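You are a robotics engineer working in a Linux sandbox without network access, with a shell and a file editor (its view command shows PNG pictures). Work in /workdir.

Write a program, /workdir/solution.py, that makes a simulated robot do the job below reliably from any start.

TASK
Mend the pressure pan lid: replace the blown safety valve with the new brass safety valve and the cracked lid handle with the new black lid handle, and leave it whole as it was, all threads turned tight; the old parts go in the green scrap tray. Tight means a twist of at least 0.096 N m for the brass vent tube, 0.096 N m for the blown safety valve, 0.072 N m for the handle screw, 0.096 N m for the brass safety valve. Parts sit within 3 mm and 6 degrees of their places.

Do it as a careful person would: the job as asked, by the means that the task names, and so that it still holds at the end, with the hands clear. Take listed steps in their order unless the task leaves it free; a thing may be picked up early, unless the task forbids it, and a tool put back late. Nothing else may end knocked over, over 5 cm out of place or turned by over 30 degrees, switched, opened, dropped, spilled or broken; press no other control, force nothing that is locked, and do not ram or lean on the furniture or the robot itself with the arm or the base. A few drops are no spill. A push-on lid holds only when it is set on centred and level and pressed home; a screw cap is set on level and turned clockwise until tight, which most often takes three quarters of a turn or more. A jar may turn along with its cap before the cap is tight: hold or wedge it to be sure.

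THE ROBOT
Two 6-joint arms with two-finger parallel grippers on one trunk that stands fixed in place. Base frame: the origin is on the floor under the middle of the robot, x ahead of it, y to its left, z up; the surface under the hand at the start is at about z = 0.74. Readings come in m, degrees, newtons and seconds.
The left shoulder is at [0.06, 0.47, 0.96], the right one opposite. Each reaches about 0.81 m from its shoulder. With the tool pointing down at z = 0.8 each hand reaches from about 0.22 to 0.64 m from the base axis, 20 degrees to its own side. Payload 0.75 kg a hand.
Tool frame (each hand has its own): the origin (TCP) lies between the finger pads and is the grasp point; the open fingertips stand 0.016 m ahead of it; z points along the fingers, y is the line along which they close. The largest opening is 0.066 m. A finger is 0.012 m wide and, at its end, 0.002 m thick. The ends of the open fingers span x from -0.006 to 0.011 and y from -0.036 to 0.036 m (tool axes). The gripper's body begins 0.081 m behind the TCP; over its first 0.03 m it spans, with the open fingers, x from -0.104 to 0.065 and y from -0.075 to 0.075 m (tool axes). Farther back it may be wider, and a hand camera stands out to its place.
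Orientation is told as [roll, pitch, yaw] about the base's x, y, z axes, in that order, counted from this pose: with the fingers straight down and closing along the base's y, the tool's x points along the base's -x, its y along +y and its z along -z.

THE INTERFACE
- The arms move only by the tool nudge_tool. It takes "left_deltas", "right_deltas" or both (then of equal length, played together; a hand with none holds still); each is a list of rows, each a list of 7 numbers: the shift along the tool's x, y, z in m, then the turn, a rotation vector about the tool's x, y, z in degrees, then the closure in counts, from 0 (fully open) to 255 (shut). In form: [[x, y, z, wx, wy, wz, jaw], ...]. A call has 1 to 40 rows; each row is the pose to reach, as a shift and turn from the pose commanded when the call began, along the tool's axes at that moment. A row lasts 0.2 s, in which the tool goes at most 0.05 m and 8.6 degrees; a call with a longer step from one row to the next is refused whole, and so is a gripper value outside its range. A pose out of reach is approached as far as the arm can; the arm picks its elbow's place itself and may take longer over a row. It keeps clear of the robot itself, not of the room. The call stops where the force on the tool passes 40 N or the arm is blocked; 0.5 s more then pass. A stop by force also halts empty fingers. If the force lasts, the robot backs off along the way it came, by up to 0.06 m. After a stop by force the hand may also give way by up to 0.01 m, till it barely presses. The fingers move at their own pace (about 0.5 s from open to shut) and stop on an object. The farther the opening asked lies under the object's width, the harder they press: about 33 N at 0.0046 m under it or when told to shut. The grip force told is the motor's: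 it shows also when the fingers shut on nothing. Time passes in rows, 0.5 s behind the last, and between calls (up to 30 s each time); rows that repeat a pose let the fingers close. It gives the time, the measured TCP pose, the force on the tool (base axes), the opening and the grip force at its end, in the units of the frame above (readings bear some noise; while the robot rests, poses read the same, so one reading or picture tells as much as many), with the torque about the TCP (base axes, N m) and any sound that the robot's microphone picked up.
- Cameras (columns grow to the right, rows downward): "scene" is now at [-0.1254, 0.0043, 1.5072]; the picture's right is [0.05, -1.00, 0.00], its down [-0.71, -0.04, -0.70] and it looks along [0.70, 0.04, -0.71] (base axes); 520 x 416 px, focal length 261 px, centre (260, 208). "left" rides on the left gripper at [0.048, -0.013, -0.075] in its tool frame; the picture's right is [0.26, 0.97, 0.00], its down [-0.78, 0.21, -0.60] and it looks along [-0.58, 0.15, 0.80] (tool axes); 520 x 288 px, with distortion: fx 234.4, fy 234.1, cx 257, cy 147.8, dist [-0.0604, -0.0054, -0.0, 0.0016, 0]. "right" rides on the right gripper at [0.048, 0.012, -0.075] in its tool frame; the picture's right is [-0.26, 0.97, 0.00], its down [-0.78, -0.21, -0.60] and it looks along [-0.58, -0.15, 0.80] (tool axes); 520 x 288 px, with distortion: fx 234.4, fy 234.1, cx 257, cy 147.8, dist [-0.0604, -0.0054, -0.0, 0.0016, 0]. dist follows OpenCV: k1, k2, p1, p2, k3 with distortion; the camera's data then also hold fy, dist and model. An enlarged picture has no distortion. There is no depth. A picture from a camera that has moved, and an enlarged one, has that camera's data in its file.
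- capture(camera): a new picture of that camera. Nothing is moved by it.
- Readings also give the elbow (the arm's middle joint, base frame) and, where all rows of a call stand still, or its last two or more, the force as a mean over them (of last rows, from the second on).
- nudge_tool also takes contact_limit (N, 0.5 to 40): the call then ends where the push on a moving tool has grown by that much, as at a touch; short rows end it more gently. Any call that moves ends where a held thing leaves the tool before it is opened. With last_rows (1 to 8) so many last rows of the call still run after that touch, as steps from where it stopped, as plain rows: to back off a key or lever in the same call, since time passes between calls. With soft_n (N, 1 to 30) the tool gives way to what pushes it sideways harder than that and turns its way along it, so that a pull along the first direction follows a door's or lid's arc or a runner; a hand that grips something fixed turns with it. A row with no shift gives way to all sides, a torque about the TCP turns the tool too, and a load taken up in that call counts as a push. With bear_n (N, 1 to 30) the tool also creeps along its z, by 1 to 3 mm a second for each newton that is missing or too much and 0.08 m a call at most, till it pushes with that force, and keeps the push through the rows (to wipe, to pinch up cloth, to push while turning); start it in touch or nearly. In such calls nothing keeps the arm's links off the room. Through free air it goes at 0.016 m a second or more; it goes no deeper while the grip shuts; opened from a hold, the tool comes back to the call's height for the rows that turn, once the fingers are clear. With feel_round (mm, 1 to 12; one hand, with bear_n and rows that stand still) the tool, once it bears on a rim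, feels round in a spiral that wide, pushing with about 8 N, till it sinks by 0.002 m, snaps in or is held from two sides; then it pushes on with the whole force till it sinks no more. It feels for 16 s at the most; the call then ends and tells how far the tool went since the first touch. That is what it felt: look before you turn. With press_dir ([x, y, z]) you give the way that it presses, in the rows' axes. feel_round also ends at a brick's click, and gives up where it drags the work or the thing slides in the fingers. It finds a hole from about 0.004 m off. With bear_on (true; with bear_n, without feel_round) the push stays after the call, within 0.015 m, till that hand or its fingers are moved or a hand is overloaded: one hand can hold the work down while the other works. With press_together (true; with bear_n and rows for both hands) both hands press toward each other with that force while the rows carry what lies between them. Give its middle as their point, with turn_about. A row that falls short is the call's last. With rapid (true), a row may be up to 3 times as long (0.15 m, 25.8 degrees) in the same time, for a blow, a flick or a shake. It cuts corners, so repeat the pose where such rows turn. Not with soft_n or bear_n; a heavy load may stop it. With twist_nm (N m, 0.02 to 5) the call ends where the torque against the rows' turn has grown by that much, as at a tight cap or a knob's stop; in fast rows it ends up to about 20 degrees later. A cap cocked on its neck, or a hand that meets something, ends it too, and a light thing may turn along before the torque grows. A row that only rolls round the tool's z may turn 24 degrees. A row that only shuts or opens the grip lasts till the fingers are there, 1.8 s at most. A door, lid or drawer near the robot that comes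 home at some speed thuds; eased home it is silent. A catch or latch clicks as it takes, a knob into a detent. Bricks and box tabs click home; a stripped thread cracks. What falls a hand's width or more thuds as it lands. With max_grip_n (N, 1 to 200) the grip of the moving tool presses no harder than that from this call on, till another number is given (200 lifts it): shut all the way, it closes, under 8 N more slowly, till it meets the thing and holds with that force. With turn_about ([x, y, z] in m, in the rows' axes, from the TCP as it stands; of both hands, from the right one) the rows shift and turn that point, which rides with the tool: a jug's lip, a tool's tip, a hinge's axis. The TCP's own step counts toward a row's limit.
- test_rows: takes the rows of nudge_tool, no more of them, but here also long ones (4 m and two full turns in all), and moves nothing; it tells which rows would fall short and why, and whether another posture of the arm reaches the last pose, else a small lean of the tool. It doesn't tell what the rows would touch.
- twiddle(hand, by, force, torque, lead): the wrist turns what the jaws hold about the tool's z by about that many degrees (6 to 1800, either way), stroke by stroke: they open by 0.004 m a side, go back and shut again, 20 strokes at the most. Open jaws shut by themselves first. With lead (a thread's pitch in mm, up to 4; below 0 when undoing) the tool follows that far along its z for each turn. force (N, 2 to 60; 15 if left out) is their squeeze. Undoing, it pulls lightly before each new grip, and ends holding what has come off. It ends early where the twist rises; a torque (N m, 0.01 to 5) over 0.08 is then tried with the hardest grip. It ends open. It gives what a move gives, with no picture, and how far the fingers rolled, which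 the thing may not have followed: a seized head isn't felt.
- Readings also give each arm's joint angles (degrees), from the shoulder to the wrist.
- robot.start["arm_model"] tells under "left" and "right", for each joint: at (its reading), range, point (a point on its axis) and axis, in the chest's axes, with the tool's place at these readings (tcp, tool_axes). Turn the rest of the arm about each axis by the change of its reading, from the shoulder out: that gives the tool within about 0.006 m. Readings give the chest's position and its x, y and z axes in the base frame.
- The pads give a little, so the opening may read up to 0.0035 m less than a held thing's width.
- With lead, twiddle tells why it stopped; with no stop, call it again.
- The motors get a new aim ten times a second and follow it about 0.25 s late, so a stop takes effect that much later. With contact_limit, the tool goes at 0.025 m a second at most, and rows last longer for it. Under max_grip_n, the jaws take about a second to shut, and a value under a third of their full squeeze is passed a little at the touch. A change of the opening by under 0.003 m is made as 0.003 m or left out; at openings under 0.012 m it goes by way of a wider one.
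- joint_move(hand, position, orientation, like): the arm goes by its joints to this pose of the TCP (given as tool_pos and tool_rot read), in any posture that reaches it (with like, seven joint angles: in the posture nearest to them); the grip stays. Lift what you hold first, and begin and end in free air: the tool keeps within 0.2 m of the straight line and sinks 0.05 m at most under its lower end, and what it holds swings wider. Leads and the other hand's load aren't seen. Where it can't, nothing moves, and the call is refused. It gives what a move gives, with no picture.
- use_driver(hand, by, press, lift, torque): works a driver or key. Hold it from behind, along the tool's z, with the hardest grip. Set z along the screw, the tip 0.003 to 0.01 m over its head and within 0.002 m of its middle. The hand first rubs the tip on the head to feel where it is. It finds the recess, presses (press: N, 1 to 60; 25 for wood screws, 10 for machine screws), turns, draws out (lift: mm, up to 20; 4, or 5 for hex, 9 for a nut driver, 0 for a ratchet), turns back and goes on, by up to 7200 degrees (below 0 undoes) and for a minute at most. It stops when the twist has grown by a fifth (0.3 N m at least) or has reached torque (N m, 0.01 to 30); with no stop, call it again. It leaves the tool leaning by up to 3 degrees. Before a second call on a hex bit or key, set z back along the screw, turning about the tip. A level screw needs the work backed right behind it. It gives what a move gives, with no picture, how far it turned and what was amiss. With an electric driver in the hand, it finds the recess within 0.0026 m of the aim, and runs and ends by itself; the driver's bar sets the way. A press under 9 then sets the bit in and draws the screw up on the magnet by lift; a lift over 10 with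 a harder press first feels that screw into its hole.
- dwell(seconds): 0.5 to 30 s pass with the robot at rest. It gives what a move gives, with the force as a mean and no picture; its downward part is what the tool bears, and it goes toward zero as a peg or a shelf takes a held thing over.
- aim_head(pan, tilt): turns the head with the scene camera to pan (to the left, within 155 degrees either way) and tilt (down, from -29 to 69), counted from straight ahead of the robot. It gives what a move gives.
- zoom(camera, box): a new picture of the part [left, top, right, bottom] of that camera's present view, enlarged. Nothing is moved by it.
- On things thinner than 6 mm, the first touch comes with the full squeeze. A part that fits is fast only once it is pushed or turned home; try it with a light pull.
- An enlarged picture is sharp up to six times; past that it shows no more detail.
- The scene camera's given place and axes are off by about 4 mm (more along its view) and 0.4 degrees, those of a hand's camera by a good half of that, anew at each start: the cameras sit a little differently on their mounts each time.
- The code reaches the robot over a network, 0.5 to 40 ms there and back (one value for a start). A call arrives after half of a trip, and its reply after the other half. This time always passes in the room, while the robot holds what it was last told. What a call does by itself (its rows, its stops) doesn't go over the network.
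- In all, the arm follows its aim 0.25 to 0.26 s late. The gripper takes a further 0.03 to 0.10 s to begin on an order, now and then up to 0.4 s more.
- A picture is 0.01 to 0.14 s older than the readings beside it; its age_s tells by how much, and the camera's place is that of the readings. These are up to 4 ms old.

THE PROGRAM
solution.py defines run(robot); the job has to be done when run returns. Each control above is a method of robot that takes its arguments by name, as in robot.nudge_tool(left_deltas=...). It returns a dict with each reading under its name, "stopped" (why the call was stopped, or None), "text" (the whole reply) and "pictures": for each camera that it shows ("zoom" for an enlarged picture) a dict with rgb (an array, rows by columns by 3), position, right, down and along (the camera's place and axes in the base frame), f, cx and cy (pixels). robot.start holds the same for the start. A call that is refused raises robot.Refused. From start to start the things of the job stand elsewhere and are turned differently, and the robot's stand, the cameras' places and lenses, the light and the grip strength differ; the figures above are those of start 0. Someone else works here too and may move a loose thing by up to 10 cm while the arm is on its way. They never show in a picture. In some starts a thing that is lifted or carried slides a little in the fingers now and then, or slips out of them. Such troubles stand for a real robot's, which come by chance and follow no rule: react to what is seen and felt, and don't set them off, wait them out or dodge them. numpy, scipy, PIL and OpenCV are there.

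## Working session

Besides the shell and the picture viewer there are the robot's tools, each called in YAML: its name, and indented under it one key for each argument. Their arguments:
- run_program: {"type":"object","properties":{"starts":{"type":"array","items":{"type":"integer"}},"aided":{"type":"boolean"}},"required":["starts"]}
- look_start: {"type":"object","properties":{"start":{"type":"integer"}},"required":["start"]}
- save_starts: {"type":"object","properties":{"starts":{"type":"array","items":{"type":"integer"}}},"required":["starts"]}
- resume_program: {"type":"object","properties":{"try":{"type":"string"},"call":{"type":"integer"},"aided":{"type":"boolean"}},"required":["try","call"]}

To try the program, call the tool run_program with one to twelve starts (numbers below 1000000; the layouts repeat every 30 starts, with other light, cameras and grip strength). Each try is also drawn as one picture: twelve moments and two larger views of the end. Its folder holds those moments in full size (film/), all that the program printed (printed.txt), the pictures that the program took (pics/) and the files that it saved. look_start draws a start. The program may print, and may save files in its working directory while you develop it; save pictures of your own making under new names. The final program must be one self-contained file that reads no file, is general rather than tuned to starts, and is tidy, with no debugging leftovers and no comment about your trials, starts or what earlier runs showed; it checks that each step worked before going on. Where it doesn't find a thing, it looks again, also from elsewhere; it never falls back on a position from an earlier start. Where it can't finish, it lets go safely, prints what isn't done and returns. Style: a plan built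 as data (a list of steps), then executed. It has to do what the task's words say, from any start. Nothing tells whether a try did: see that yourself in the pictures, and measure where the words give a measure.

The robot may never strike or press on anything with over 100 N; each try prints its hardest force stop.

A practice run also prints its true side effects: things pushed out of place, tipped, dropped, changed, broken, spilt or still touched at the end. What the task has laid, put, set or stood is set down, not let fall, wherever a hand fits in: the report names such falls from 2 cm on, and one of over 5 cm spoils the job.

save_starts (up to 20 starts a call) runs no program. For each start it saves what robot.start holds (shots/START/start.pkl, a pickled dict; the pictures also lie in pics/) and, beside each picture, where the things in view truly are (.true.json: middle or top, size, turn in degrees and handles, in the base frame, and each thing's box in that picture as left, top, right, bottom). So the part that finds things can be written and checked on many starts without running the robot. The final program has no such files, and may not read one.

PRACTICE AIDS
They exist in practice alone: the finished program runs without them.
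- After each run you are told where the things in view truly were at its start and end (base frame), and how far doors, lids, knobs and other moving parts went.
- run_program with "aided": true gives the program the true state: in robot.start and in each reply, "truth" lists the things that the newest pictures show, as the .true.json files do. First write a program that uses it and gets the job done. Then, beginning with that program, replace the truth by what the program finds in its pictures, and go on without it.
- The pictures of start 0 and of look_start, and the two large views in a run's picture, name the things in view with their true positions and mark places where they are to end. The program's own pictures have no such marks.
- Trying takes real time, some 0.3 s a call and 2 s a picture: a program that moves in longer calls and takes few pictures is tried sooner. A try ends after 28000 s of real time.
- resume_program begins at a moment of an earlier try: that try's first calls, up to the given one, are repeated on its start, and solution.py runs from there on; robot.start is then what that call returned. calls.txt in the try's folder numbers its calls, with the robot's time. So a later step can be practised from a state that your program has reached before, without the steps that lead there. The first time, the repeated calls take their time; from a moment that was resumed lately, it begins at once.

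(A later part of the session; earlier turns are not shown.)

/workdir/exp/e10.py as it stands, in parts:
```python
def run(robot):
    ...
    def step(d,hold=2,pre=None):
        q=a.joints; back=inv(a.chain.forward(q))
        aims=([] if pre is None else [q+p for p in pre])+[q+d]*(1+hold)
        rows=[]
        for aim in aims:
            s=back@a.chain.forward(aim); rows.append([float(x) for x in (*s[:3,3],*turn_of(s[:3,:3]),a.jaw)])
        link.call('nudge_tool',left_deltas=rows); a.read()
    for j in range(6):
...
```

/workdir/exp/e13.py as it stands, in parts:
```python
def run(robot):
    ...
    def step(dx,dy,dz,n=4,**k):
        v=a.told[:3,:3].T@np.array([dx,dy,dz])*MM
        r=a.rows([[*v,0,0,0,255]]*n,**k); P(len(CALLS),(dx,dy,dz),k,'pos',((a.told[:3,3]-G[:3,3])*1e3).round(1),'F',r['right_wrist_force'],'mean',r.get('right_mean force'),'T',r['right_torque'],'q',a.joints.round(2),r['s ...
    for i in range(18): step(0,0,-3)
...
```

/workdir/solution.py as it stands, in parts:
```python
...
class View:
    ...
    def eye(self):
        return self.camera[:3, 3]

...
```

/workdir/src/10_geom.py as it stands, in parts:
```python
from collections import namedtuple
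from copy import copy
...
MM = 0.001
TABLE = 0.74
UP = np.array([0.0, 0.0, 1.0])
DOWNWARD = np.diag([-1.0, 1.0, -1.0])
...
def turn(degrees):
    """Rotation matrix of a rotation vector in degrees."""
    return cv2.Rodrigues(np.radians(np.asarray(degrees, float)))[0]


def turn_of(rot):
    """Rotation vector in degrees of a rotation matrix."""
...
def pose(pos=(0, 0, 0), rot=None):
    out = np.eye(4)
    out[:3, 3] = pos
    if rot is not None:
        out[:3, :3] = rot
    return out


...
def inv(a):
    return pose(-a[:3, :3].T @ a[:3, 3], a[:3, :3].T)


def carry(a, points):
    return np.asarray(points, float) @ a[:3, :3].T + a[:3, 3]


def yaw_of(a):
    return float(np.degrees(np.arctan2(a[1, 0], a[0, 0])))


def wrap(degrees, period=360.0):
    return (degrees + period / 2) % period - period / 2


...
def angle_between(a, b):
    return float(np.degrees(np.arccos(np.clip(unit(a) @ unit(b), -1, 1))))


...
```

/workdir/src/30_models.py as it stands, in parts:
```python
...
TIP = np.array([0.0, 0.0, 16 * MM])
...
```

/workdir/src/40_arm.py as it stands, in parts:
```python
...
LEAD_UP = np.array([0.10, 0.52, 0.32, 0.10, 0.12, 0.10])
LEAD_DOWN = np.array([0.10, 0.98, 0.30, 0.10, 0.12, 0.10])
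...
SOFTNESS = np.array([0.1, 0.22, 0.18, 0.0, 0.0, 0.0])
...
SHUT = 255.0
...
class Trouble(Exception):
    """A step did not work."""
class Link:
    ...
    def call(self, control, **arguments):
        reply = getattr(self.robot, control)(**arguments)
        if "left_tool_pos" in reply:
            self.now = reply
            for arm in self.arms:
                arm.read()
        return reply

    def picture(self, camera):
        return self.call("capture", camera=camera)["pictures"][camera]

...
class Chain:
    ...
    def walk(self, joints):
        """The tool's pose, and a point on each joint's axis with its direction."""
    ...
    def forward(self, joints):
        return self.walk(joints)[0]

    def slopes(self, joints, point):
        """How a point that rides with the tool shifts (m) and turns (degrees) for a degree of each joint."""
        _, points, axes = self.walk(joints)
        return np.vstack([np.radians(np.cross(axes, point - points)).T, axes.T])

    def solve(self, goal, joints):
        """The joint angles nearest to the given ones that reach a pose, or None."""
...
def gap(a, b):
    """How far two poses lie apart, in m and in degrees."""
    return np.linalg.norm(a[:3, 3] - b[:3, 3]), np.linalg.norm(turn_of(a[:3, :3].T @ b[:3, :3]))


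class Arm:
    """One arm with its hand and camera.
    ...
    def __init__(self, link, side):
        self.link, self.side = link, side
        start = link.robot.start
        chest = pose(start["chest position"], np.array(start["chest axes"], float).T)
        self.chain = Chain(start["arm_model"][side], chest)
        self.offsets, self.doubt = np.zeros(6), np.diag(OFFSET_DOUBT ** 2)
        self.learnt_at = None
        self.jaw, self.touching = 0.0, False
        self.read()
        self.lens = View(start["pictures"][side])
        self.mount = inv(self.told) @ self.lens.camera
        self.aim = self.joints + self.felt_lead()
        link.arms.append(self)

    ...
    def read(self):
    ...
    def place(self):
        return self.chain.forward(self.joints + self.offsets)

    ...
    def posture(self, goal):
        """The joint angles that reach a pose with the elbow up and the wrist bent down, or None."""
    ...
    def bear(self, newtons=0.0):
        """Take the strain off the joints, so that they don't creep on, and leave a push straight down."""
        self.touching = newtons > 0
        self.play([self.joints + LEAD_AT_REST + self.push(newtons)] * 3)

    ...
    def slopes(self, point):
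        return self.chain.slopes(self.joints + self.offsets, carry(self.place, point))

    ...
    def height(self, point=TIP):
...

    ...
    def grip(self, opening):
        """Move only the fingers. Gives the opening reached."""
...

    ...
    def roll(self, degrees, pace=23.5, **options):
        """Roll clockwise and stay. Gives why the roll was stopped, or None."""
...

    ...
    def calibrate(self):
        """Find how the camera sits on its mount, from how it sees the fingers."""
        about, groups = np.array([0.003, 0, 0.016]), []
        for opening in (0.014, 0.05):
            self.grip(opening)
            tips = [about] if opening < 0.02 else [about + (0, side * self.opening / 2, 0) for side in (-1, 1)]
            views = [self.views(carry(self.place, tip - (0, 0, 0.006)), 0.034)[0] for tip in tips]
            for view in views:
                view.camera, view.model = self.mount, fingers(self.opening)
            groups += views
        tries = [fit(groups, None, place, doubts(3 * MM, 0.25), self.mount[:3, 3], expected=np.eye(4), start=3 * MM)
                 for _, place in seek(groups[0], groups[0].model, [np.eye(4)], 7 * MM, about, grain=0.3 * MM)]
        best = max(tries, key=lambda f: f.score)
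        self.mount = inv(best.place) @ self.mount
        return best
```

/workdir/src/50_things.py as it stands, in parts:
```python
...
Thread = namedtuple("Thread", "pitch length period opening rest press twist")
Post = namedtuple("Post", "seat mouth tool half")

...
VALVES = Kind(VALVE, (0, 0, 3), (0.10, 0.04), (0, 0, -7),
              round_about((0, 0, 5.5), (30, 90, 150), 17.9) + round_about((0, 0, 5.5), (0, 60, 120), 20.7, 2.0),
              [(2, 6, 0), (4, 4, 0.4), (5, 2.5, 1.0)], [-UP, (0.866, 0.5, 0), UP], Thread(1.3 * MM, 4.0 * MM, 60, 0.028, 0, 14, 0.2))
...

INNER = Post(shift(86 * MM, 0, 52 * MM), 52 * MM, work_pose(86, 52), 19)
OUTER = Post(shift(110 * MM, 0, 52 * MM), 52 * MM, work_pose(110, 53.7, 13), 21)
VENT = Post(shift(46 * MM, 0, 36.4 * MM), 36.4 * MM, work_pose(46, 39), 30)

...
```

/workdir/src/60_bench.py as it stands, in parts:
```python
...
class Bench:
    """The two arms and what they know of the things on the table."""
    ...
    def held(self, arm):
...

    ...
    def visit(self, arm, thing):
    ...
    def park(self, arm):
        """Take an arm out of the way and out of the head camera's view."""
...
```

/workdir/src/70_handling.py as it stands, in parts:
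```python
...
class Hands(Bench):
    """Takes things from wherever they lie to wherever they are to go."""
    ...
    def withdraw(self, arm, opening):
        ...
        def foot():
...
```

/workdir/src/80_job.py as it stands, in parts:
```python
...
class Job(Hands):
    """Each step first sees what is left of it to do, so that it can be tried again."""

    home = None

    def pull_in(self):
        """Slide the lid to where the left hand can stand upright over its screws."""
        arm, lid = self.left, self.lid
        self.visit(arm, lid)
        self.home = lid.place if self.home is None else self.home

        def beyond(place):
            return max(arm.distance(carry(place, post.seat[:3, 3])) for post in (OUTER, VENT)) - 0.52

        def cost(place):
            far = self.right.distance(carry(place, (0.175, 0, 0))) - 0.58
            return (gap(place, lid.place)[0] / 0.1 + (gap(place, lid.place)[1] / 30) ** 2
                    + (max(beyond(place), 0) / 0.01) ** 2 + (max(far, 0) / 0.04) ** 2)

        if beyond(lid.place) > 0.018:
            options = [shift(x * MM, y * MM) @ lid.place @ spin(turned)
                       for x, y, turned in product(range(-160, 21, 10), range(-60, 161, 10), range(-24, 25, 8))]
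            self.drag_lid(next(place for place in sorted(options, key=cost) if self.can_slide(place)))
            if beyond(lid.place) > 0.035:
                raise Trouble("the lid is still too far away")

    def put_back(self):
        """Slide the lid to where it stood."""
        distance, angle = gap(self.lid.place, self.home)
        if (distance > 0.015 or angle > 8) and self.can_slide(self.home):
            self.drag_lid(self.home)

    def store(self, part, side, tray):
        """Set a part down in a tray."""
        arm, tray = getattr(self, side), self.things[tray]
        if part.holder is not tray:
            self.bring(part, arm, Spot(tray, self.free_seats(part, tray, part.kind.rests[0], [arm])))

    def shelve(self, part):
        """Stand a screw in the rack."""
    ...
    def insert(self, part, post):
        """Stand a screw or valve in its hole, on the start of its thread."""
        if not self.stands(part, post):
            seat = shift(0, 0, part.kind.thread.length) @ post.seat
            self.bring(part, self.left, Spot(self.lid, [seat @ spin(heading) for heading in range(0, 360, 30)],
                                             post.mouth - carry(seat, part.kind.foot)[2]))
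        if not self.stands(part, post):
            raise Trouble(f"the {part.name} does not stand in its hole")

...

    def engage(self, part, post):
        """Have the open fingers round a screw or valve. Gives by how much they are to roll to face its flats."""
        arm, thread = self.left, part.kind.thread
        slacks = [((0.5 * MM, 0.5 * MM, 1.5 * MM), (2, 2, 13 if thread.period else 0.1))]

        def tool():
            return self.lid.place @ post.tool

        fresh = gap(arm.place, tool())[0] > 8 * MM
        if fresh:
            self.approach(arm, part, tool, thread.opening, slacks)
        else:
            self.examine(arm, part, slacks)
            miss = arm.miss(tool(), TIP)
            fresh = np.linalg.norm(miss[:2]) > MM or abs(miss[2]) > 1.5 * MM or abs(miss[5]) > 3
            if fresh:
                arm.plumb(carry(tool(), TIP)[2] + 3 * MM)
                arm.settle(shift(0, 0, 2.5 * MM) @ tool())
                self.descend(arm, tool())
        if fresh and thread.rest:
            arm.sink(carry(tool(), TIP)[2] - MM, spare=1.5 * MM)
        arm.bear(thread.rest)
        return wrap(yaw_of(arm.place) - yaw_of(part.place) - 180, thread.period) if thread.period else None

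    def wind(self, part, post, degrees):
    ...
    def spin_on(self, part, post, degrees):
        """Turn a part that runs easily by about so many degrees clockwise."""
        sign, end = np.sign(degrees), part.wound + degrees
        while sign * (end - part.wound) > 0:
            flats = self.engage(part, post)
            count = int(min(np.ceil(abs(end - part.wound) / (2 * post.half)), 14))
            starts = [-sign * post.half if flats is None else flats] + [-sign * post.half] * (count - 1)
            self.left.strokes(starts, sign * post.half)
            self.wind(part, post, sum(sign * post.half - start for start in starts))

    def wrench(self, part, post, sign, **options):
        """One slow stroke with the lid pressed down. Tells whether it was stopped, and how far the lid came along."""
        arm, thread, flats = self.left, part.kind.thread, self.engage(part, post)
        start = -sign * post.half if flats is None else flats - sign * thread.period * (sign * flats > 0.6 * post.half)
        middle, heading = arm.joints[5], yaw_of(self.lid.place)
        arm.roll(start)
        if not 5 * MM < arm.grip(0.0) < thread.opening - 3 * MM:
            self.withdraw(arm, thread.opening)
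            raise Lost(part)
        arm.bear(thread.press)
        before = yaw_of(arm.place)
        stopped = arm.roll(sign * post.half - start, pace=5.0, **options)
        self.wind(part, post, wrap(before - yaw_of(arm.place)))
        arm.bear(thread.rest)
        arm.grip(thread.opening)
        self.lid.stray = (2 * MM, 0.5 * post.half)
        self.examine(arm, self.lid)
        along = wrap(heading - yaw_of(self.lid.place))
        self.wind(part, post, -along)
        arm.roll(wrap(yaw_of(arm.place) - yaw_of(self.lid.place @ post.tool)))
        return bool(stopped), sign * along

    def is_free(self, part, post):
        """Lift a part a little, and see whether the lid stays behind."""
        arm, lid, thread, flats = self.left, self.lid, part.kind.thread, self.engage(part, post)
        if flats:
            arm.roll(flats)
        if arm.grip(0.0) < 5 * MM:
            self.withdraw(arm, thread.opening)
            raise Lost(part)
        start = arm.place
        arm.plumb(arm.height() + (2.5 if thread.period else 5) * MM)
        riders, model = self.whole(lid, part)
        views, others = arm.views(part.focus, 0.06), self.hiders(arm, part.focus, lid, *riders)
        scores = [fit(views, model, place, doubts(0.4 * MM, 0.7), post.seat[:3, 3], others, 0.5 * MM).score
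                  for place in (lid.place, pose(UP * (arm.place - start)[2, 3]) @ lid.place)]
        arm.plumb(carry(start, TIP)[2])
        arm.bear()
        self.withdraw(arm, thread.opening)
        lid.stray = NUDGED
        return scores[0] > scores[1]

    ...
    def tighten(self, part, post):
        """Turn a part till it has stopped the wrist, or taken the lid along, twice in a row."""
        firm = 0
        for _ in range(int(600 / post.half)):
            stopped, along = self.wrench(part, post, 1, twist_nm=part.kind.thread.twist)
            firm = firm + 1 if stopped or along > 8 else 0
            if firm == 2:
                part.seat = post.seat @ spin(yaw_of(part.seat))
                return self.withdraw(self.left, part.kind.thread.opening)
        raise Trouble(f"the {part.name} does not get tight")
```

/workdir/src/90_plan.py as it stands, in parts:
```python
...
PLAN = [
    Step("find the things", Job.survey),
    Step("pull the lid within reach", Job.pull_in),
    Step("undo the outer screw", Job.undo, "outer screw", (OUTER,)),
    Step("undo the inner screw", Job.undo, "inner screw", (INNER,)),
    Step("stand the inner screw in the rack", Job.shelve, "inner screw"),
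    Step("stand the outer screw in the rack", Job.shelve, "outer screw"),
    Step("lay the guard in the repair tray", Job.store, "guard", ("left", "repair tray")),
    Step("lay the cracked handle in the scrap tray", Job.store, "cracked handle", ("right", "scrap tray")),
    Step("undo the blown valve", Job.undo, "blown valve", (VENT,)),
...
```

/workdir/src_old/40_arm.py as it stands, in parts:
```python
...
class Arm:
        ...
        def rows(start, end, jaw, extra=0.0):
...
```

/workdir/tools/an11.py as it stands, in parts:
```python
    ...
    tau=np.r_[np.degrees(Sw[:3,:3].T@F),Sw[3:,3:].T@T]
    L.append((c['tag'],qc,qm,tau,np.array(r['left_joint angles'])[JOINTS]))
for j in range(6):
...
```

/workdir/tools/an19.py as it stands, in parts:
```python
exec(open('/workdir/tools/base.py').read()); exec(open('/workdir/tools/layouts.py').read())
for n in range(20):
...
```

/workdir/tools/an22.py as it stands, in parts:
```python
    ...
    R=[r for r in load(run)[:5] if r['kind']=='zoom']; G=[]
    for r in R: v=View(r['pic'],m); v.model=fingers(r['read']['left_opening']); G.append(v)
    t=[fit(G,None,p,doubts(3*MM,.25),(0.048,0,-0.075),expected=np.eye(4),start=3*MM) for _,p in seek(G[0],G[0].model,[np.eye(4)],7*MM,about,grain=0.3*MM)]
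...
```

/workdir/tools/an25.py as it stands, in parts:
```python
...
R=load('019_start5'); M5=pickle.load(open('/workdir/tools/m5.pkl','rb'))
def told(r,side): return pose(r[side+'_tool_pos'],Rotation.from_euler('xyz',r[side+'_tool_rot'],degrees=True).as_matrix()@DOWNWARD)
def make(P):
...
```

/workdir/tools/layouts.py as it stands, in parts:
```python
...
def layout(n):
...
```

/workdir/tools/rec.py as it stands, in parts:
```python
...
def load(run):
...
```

```bash
cd /workdir && python3 - <<'E'
t=open('src/50_things.py').read()
t=t.replace('"seat mouth tool half"','"seat tool half"').replace(", 52 * MM, work_pose",", work_pose").replace(", 36.4 * MM, work_pose",", work_pose")
open('src/50_things.py','w').write(t)
j=open('src/80_job.py').read()
j=j.replace("post.mouth - carry(seat, part.kind.foot)[2]","-part.kind.foot[2] - part.kind.thread.length")
j=j.replace('''    home = None

''','''    home = None

    def survey(self):
        for arm in self.arms:
            if not arm.calibrated:
                arm.calibrate()
        for base in self.bases:
            if base.seat is None:
                self.locate(base)
        self.map_table()
        self.visit(self.left, self.tray)
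        if self.things["new valve"].seat is None:
            self.search(self.things["new valve"])

    def recover(self):
        """After a setback: free the hands of what they don't hold, and find what has gone astray."""
        for arm in self.arms:
            thing = self.held(arm)
            if thing and arm.grip(0.0) < 0.5 * MM:
                thing.put(None, thing.place)
                thing.lost = True
            elif not thing and arm.height() < TABLE + 0.1:
                arm.bear()
                self.withdraw(arm, max(arm.opening + 6 * MM, 0.014) if arm.jaw == SHUT else None)
        for thing in self.things.values():
            if thing.lost:
                self.locate(thing) if thing in self.bases else self.search(thing)

''')
open('src/80_job.py','w').write(j)
s=open('src/40_arm.py').read()
s=s.replace("self.jaw, self.touching = 0.0, False","self.jaw, self.touching, self.calibrated = 0.0, False, False")
s=s.replace('''        self.mount = inv(best.place) @ self.mount
        return best''','''        if best.score < FAIR:
            raise Trouble(f"the {self.side} camera does not show the fingers clearly")
        self.mount, self.calibrated = inv(best.place) @ self.mount, True''')
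open('src/40_arm.py','w').write(s)
E
cat >> src/90_plan.py <<'E'
TRIES = 6


def execute(job, plan):
    """Work through the steps, each with several tries. Gives those that are left."""
    left, setbacks, shaken = list(plan), Counter(), False
    while left and setbacks[left[0].text] < TRIES:
        step = left[0]
        try:
            if shaken:
                job.recover()
            step.skill(job, *([job.things[step.part]] if step.part else []), *step.details)
            left, shaken = left[1:], False
        except (Trouble, job.link.robot.Refused) as trouble:
            print(f"Setback in '{step.text}': {trouble}")
            setbacks[step.text] += 1
            shaken = True
    return left


def run(robot):
    job = Job(robot)
    left = execute(job, PLAN)
    for arm in job.arms:
        job.park(arm)
    print("Not done: " + "; ".join(step.text for step in left) if left else "The lid is mended.")
E
sed -i 's/^from collections import namedtuple/from collections import Counter, namedtuple/' src/10_geom.py
cat > tools/mock.py <<'E'
"""Kinematic mock: runs the plan with perception stubbed out. usage: mock.py layouts..."""
import glob,pickle,time,sys
for f in sorted(glob.glob('/workdir/src/*.py')): exec(compile(open(f).read(),f,'exec'))
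exec(open('/workdir/tools/layouts.py').read())
np.set_printoptions(precision=2,suppress=True,linewidth=200)
class Robot:
    class Refused(Exception): pass
    def __init__(s,n):
        s.start=pickle.load(open(f'/workdir/shots/{n}/start.pkl','rb')); s.now={k:v for k,v in s.start.items() if k!='pictures'}; s.t=0; s.calls=0; s.pics=0
    def nudge_tool(s,**k):
        side='left' if 'left_deltas' in k else 'right'; a=getattr(JOB,side); rows=np.array(k[side+'_deltas'])
        assert 1<=len(rows)<=40,len(rows)
        prev=np.eye(4); base=a.chain.forward(a.aim); q=a.aim
        for r in rows:
            T=pose(r[:3],turn(r[3:6])); d,ang=gap(prev,T); w=turn_of(prev[:3,:3].T@T[:3,:3]); prev=T
            if d>0.05 or (ang>8.6 and not(ang<=24 and np.linalg.norm(w[:2])<0.05 and d<1e-4)): raise RuntimeError(('step too long',d,ang,w))
            c=a.chain.solve(base@T,q); q=c
            j=a.joints if 'j' not in dir() else j
            j=np.clip(j,c-LEAD_UP,c+LEAD_DOWN)
        T=a.chain.forward(j); s.t+=0.2*len(rows)+0.5; s.calls+=1
        s.now[side+'_tool_pos']=T[:3,3]; s.now[side+'_tool_rot']=Rotation.from_matrix(T[:3,:3]@DOWNWARD).as_euler('xyz',degrees=True)
        s.now[side+'_joint angles']=np.insert(j,2,0)
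        lead=(c-j)[:3]; wr=a.chain.walk(j)[1][4]
        s.now[side+'_wrist_force']=np.linalg.lstsq(-np.degrees(a.chain.slopes(j,wr)[:3,:3]).T,lead/SOFTNESS[:3]/(1 if a.touching else 2),rcond=None)[0]
        jaw=rows[-1][6]; s.now[side+'_opening']=np.interp(-jaw,[-255,-210,-200,-150,-80,0],[0,11.8,14,26.9,45.1,66.1])*MM
        if jaw==255: s.now[side+'_opening']=WIDTH[side]
        s.now['stopped']='twist' if 'twist_nm' in k else None
        return dict(s.now)
WIDTH={}
def views(s,point,*spans): JOB.link.robot.pics+=len(spans); return [None]*len(spans)
Arm.views=views; Arm.calibrate=lambda s:None
def sight(s,arm,views,base,point,without=None): arm.learnt_at=arm.joints; base.viewer=arm; return True
def refit(s,arm,views,thing,slacks): thing.viewer=arm; thing.seen=True; return True
Bench.sight=sight; Bench.refit=refit
Job.is_free=lambda s,part,post:(s.withdraw(s.left,part.kind.thread.opening),True)[1]
def locate(s,b):
    s.park(s.left); s.park(s.right)
    l=LAY[{'lid':'lid','repair tray':'tray','scrap tray':'scrap'}[b.name]].copy(); l[2,3]=0.74; b.seat=l
def map_table(s):
    x=s.tray.place[0,3]; s.edges=np.array([[-1,0,x-0.225],[0,1,-s.tray.place[1,3]-0.22],[1,0,-x-0.2]])
def search(s,t):
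    v=LAY['valve'] or dict(centre=(0.45,0.57,0.749),yaw=0,tilt=0)
    R=turn((0,0,v['yaw']))@turn((v['tilt'],0,0)); t.seat=pose(np.array(v['centre'])-R@(0,0,0.0025)+(0,0,0.0005),R); t.lost=False
Job.locate=locate; Job.map_table=map_table; Job.search=search
_seize=Hands.seize
def lean(T): return round(angle_between(T[:3,2],-UP))
def seize(s,arm,thing,c):
    WIDTH[arm.side]=c.grip.width-0.0013; T=thing.place@c.grip.tool
    if V: print('   take',arm.side,thing.name,'cost %.1f'%c.cost,'lean',lean(T),'open',round(c.opening*1e3),'tip',carry(c.grip.tool,TIP)*1e3,'q',arm.posture(T).round())
    _seize(s,arm,thing,c)
Hands.seize=seize
_put=Hands.put
def put(s,arm,thing,spot,c):
    T=spot.place(c.seat)@inv(thing.seat)
    if V: print('   put',arm.side,thing.name,spot.holder and spot.holder.name,c.seat[:3,3]*1e3,round(yaw_of(c.seat)),'cost %.1f'%c.cost,'lean',lean(T),'open',round(c.opening*1e3),'q',arm.posture(T).round())
    else: print(' ',thing.name.split()[0]+thing.name.split()[-1][0],'%.0f/%d'%(c.cost,lean(T)),end='')
    _put(s,arm,thing,spot,c)
Hands.put=put
_eng=Job.engage
def eng(s,part,post): WIDTH['left']=0.017 if part.kind is VALVES else 0.0077; return _eng(s,part,post)
Job.engage=eng
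V='-v' in sys.argv
for n in [int(a) for a in sys.argv[1:] if a[0]!='-']:
    LAY=layout(n); r=Robot(n); JOB=Job(r); t0=time.time(); print(n,end=' ')
    for st in PLAN:
        t=time.time(); L=JOB.lid.seat
        left=execute(JOB,[st])
        if st.skill is Job.pull_in: print('drag',((JOB.lid.seat-L)[:2,3]*1e3).round(),round(yaw_of(JOB.lid.seat)-yaw_of(L)),end=' ')
        if V: print(st.text,'sim',round(r.t),'calls',r.calls,'pics',r.pics,'cpu %.1f'%(time.time()-t))
        if left: print('FAILED',st.text); break
    print(' sim',round(r.t),'cpu',round(time.time()-t0))
E
python3 tools/mock.py -v 1
```

```text
1 find the things sim 16 calls 5 pics 2 cpu 0.3
   take left lid cost 6.3 lean 22 open 44 tip [96.06  0.   29.61] q [43. 60. 48. 24. 68. 96.]
drag [-50.  50.] -8 pull the lid within reach sim 45 calls 20 pics 10 cpu 0.8
undo the outer screw sim 176 calls 65 pics 28 cpu 0.9
undo the inner screw sim 305 calls 110 pics 48 cpu 0.6
   take left inner screw cost 0.3 lean 0 open 23 tip [ 1.   -1.73 -2.  ] q [50. 42. 74.  0. 64. 97.]
   put left inner screw repair tray [-70.4   0.   22. ] 90 cost 0.1 lean 0 open 23 q [ 16.  24. 117.  -0.  39.  53.]
stand the inner screw in the rack sim 342 calls 133 pics 60 cpu 0.8
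   take left outer screw cost 1.4 lean 8 open 23 tip [ 2.35 -4.07 -1.14] q [49. 42. 74.  8. 63. 94.]
   put left outer screw repair tray [-30.3   0.   22. ] 90 cost 0.2 lean 7 open 23 q [ 10.  32. 103.   7.  51.  43.]
stand the outer screw in the rack sim 386 calls 160 pics 74 cpu 1.7
   take left guard cost 0.3 lean 0 open 48 tip [124.5   0.   57. ] q [ 55.  44.  70.  -0.  66. -72.]
   put left guard repair tray [130.71  75.71 -46.  ] -135 cost 0.2 lean 1 open 48 q [  12.   40.   88.   -0.   52. -116.]
lay the guard in the repair tray sim 422 calls 181 pics 86 cpu 0.6
   take right cracked handle cost 0.7 lean 8 open 39 tip [171.31   0.    35.94] q [60. 45. 72. -1. 55.  8.]
   put right cracked handle scrap tray [129.29  20.   -47.2 ] 180 cost 0.4 lean 5 open 40 q [32. 37. 90.  3. 57. 27.]
lay the cracked handle in the scrap tray sim 468 calls 207 pics 98 cpu 0.7
undo the blown valve sim 669 calls 320 pics 174 cpu 1.0
   take right blown valve cost 8.1 lean 37 open 32 tip [ 5.24 -0.    1.96] q [ 53.  58.  55.  30.  37. -49.]
   put right blown valve scrap tray [-80. -25.  11.] 135 cost 3.6 lean 38 open 32 q [  15.   41.   98.   34.   68. -143.]
put the blown valve in the scrap tray sim 715 calls 344 pics 186 cpu 1.2
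   take left new valve cost 0.2 lean 0 open 32 tip [ 1.   -1.73 -0.5 ] q [-11.  41.  87.   0.  52.  35.]
   put left new valve lid [46.   0.  40.4] -120 cost 0.2 lean 0 open 32 q [46. 42. 77.  0. 61. 99.]
stand the new valve in its hole sim 759 calls 367 pics 200 cpu 0.6
screw the new valve in sim 909 calls 444 pics 262 cpu 0.6
tighten the new valve sim 942 calls 469 pics 272 cpu 0.2
   take left new handle cost 0.1 lean 0 open 44 tip [115.    0.   38.5] q [  4.  23. 112.   0.  44.  11.]
   put left new handle lid [0. 0. 0.] 0 cost 0.8 lean 1 open 44 q [ 54.  45.  72.  -1.  63. -73.]
put the new handle on sim 986 calls 494 pics 286 cpu 0.5
   take left guard cost 0.3 lean 0 open 48 tip [124.5   0.   57. ] q [  12.   40.   89.   -0.   52. -116.]
   put left guard lid [0. 0. 0.] 0 cost 0.1 lean 0 open 48 q [ 55.  44.  70.   0.  66. -73.]
put the guard on sim 1028 calls 517 pics 300 cpu 0.5
   take left outer screw cost 1.1 lean 1 open 23 tip [-2.5  -4.33 -2.  ] q [ 14.  30. 106.   0.  45.  -9.]
   put left outer screw lid [110.    0.   56.8] -60 cost 0.8 lean 0 open 23 q [ 52.  43.  73.   0.  64. 105.]
stand the outer screw in its hole sim 1070 calls 544 pics 314 cpu 2.7
   take left inner screw cost 0.3 lean 1 open 23 tip [-1.   -1.73 -2.  ] q [ 16.  25. 116.   0.  41.  -7.]
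   put left inner screw lid [86.   0.  56.8] -90 cost 0.6 lean 0 open 23 q [50. 42. 74.  0. 64. 73.]
stand the inner screw in its hole sim 1106 calls 569 pics 328 cpu 0.6
screw the inner screw in sim 1210 calls 594 pics 338 cpu 0.5
screw the outer screw in sim 1298 calls 618 pics 348 cpu 0.4
tighten the outer screw sim 1320 calls 636 pics 356 cpu 0.1
tighten the inner screw sim 1351 calls 663 pics 366 cpu 0.2
   take left lid cost 6.3 lean 22 open 44 tip [96.06  0.   29.61] q [42. 44. 79. 27. 57. 81.]
slide the lid back sim 1381 calls 678 pics 372 cpu 0.6
 sim 1381 cpu 16
```

```bash
cd /workdir && python3 - <<'E'
j=open('src/80_job.py').read()
j=j.replace('''    def engage(self, part, post):
        """Have the open fingers round a screw or valve. Gives by how much they are to roll to face its flats."""''','''    def engage(self, part, post, sign):
        """Have the open fingers round a screw or valve. Gives the roll at which to grip it for a stroke."""''')
j=j.replace('''        return wrap(yaw_of(arm.place) - yaw_of(part.place) - 180, thread.period) if thread.period else None
''','''        start = -0.4 * sign * post.half
        if thread.period:
            return start + wrap(yaw_of(arm.place) - yaw_of(part.place) - start, thread.period)
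        return -sign * post.half
''')
j=j.replace('''            flats = self.engage(part, post)
            count = int(min(np.ceil(abs(end - part.wound) / (2 * post.half)), 14))
            starts = [-sign * post.half if flats is None else flats] + [-sign * post.half] * (count - 1)
''','''            count = int(min(np.ceil(abs(end - part.wound) / (2 * post.half)), 14))
            starts = [self.engage(part, post, sign)] + [-sign * post.half] * (count - 1)
''')
j=j.replace('''        arm, thread, flats = self.left, part.kind.thread, self.engage(part, post)
        start = -sign * post.half if flats is None else flats - sign * thread.period * (sign * flats > 0.6 * post.half)
        middle, heading = arm.joints[5], yaw_of(self.lid.place)
''','''        arm, thread, start = self.left, part.kind.thread, self.engage(part, post, sign)
        heading = yaw_of(self.lid.place)
''')
j=j.replace('''        arm, lid, thread, flats = self.left, self.lid, part.kind.thread, self.engage(part, post)
        if flats:
            arm.roll(flats)
''','''        arm, lid, thread = self.left, self.lid, part.kind.thread
        arm.roll(self.engage(part, post, 0))
''')
open('src/80_job.py','w').write(j)
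E
python3 tools/mock.py 0 1 2 3 4 5 6 7 8 9 > /tmp/m1.txt 2>&1 & python3 tools/mock.py 10 11 12 13 14 15 16 17 18 19 > /tmp/m2.txt 2>&1; wait; cat /tmp/m1.txt /tmp/m2.txt
```

```text
0 drag [-50.  30.] -8 Traceback (most recent call last):
  File "/workdir/tools/mock.py", line 67, in <module>
    left=execute(JOB,[st])
  File "/workdir/src/90_plan.py", line 41, in execute
    step.skill(job, *([job.things[step.part]] if step.part else []), *step.details)
    ~~~~~~~~~~^^^^^^^^^^^^^^^^^^^^^^^^^^^^^^^^^^^^^^^^^^^^^^^^^^^^^^^^^^^^^^^^^^^^^
  File "/workdir/src/80_job.py", line 193, in undo
    self.wrench(part, post, -1)
    ~~~~~~~~~~~^^^^^^^^^^^^^^^^
  File "/workdir/src/80_job.py", line 147, in wrench
    arm, thread, start = self.left, part.kind.thread, self.engage(part, post, sign)
                                                      ~~~~~~~~~~~^^^^^^^^^^^^^^^^^^
TypeError: eng() takes 3 positional arguments but 4 were given
10 drag [-100.   30.] -8 Traceback (most recent call last):
  File "/workdir/tools/mock.py", line 67, in <module>
    left=execute(JOB,[st])
  File "/workdir/src/90_plan.py", line 41, in execute
    step.skill(job, *([job.things[step.part]] if step.part else []), *step.details)
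    ~~~~~~~~~~^^^^^^^^^^^^^^^^^^^^^^^^^^^^^^^^^^^^^^^^^^^^^^^^^^^^^^^^^^^^^^^^^^^^^
  File "/workdir/src/80_job.py", line 193, in undo
    self.wrench(part, post, -1)
    ~~~~~~~~~~~^^^^^^^^^^^^^^^^
  File "/workdir/src/80_job.py", line 147, in wrench
    arm, thread, start = self.left, part.kind.thread, self.engage(part, post, sign)
                                                      ~~~~~~~~~~~^^^^^^^^^^^^^^^^^^
TypeError: eng() takes 3 positional arguments but 4 were given
```

```bash
cd /workdir && sed -i 's/def eng(s,part,post):/def eng(s,part,post,sign):/; s/_eng(s,part,post)/_eng(s,part,post,sign)/' tools/mock.py; export OMP_NUM_THREADS=1 OPENBLAS_NUM_THREADS=1; python3 tools/mock.py 0 1 2 3 4 5 6 7 8 9 > /tmp/m1.txt 2>&1 & python3 tools/mock.py 10 11 12 13 14 15 16 17 18 19 > /tmp/m2.txt 2>&1; wait; cat /tmp/m1.txt /tmp/m2.txt
```

```text
0 drag [-50.  30.] -8   inners 0/0  outers 0/7  guardg 0/1  crackedh 1/5  blownv 3/38  newv 0/0  newh 1/1  guardg 0/0  outers 1/0  inners 1/0 sim 1112 cpu 13
1 drag [-50.  50.] -8   inners 0/0  outers 0/7  guardg 0/1  crackedh 0/5  blownv 4/38  newv 0/0  newh 1/1  guardg 0/0  outers 1/0  inners 1/0 sim 1186 cpu 16
2 drag [-20.  30.] -8   inners 0/0  outers 0/7  guardg 0/1  crackedh 0/5  blownv 4/38  newv 0/8  newh 1/1  guardg 0/0  outers 1/0  inners 0/0 sim 1156 cpu 15
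3 drag [-80.  40.] -16   inners 0/0  outers 0/7  guardg 0/1  crackedh 0/2  blownv 2/30Setback in 'stand the new valve in its hole': no hand finds a way to take the new valve there
Setback in 'stand the new valve in its hole': no hand finds a way to take the new valve there
Setback in 'stand the new valve in its hole': no hand finds a way to take the new valve there
Setback in 'stand the new valve in its hole': no hand finds a way to take the new valve there
Setback in 'stand the new valve in its hole': no hand finds a way to take the new valve there
Setback in 'stand the new valve in its hole': no hand finds a way to take the new valve there
FAILED stand the new valve in its hole
 sim 607 cpu 33
4 drag [-30.  60.] 8   inners 0/0  outers 0/7  guardg 0/7  crackedh 1/5  blownv 2/30  newv 3/38  newh 1/1  guardg 0/7  outers 1/0  inners 1/0 sim 1181 cpu 68
5 drag [0. 0.] 0   inners 0/0  outers 0/7  guardg 0/0  crackedh 1/18  blownv 0/1  blownv 0/0  newv 0/8  newh 1/1  guardg 0/0  outers 1/0  inners 1/0 sim 1103 cpu 20
6 drag [-60.  50.] -8   inners 0/0  outers 0/7  guardg 0/1  crackedh 0/5  blownv 2/30  newv 0/8  newh 1/1  guardg 0/0  outers 1/0  inners 1/0 sim 1167 cpu 20
7 drag [-30.  50.] -8   inners 0/0  outers 0/7  guardg 0/1  crackedh 0/5  blownv 1/22  newv 0/0  newh 1/1  guardg 0/0  outers 1/0  inners 1/0 sim 1181 cpu 17
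8 drag [0. 0.] 0   inners 0/0  outers 0/7  guardg 0/1  crackedh 6/3  crackedh 1/3  blownv 0/1  blownv 0/0  newv 2/22  newv 0/0  newv 0/0  newv 0/0  newv 0/0Setback in 'stand the new valve in its hole': the new valve could not be turned the right way up
  newv 0/0  newv 0/0  newv 0/0  newv 0/0  newv 0/0Setback in 'stand the new valve in its hole': the new valve could not be turned the right way up
  newv 0/0  newv 0/0  newv 0/0  newv 0/0  newv 0/0Setback in 'stand the new valve in its hole': the new valve could not be turned the right way up
  newv 0/0  newv 0/0  newv 0/0  newv 0/0  newv 0/0Setback in 'stand the new valve in its hole': the new valve could not be turned the right way up
  newv 0/0  newv 0/0  newv 0/0  newv 0/0  newv 0/0Setback in 'stand the new valve in its hole': the new valve could not be turned the right way up
  newv 0/0  newv 0/0  newv 0/0  newv 0/0  newv 0/0Setback in 'stand the new valve in its hole': the new valve could not be turned the right way up
FAILED stand the new valve in its hole
 sim 1363 cpu 297
9 drag [-70.  10.] -24   inners 0/0  outers 0/7  guardg 0/1  crackedh 1/2  blownv 4/38  newv 7/53  newh 1/1  guardg 0/0  outers 1/0  inners 1/0 sim 1113 cpu 19
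10 drag [-100.   30.] -8   inners 0/0  outers 0/7  guardg 0/1  crackedh 1/5  blownv 4/38  newv 1/8  newh 1/1  guardg 0/0  outers 1/0  inners 0/0 sim 1141 cpu 15
11 drag [-40.  20.] -8   inners 0/0  outers 0/7  guardg 0/1  crackedh 0/2  blownv 4/38  newv 0/0  newh 1/1  guardg 0/0  outers 1/0  inners 1/0 sim 1172 cpu 15
12 drag [-30.  50.] 8   inners 0/0  outers 0/7  guardg 1/7  crackedh 1/10  blownv 1/15  blownv 0/8  newv 0/0  newh 1/1  guardg 1/8  outers 1/0  inners 1/0 sim 1177 cpu 42
13 drag [-20.  20.] -8   inners 0/0  outers 0/7  guardg 0/1  crackedh 0/5  blownv 2/30  newv 0/8  newh 1/1  guardg 0/0  outers 1/0  inners 0/0 sim 1153 cpu 15
14 drag [0. 0.] 0   inners 0/0  outers 0/7  guardg 0/1  crackedh 1/18  blownv 0/1  blownv 0/0  newv 0/0  newh 1/1  guardg 0/0  outers 1/0  inners 1/0 sim 1118 cpu 19
15 drag [0. 0.] 0   inners 0/0  outers 0/7  guardg 0/1  crackedh 1/18  blownv 0/0  blownv 0/0  newv 0/8  newh 1/1  guardg 0/8  outers 1/0  inners 1/0 sim 1146 cpu 18
16 drag [-30.  10.] -16   inners 0/0  outers 0/7  guardg 0/0  crackedh 0/2  blownv 3/38  newv 0/0  newh 1/1  guardg 0/0  outers 1/0  inners 1/0 sim 1136 cpu 18
17 drag [-20.  20.] -8   inners 0/0  outers 0/7  guardg 0/1  crackedh 1/5  blownv 2/30  newv 7/53  newh 1/1  guardg 0/0  outers 1/0  inners 1/0 sim 1156 cpu 18
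18 drag [-10.  20.] -8   inners 0/0  outers 0/7  guardg 0/0  crackedh 0/5  blownv 2/30  newv 14/38  newv 8/53  newv 1/0  newv 7/53  newh 1/1  guardg 0/0  outers 1/0  inners 1/0 sim 1280 cpu 42
19 drag [-80.  20.] -8   inners 0/0  outers 0/7  guardg 0/1  crackedh 1/5  blownv 2/30  newv 0/0  newh 1/1  guardg 0/0  outers 1/0  inners 0/0 sim 1110 cpu 17
```

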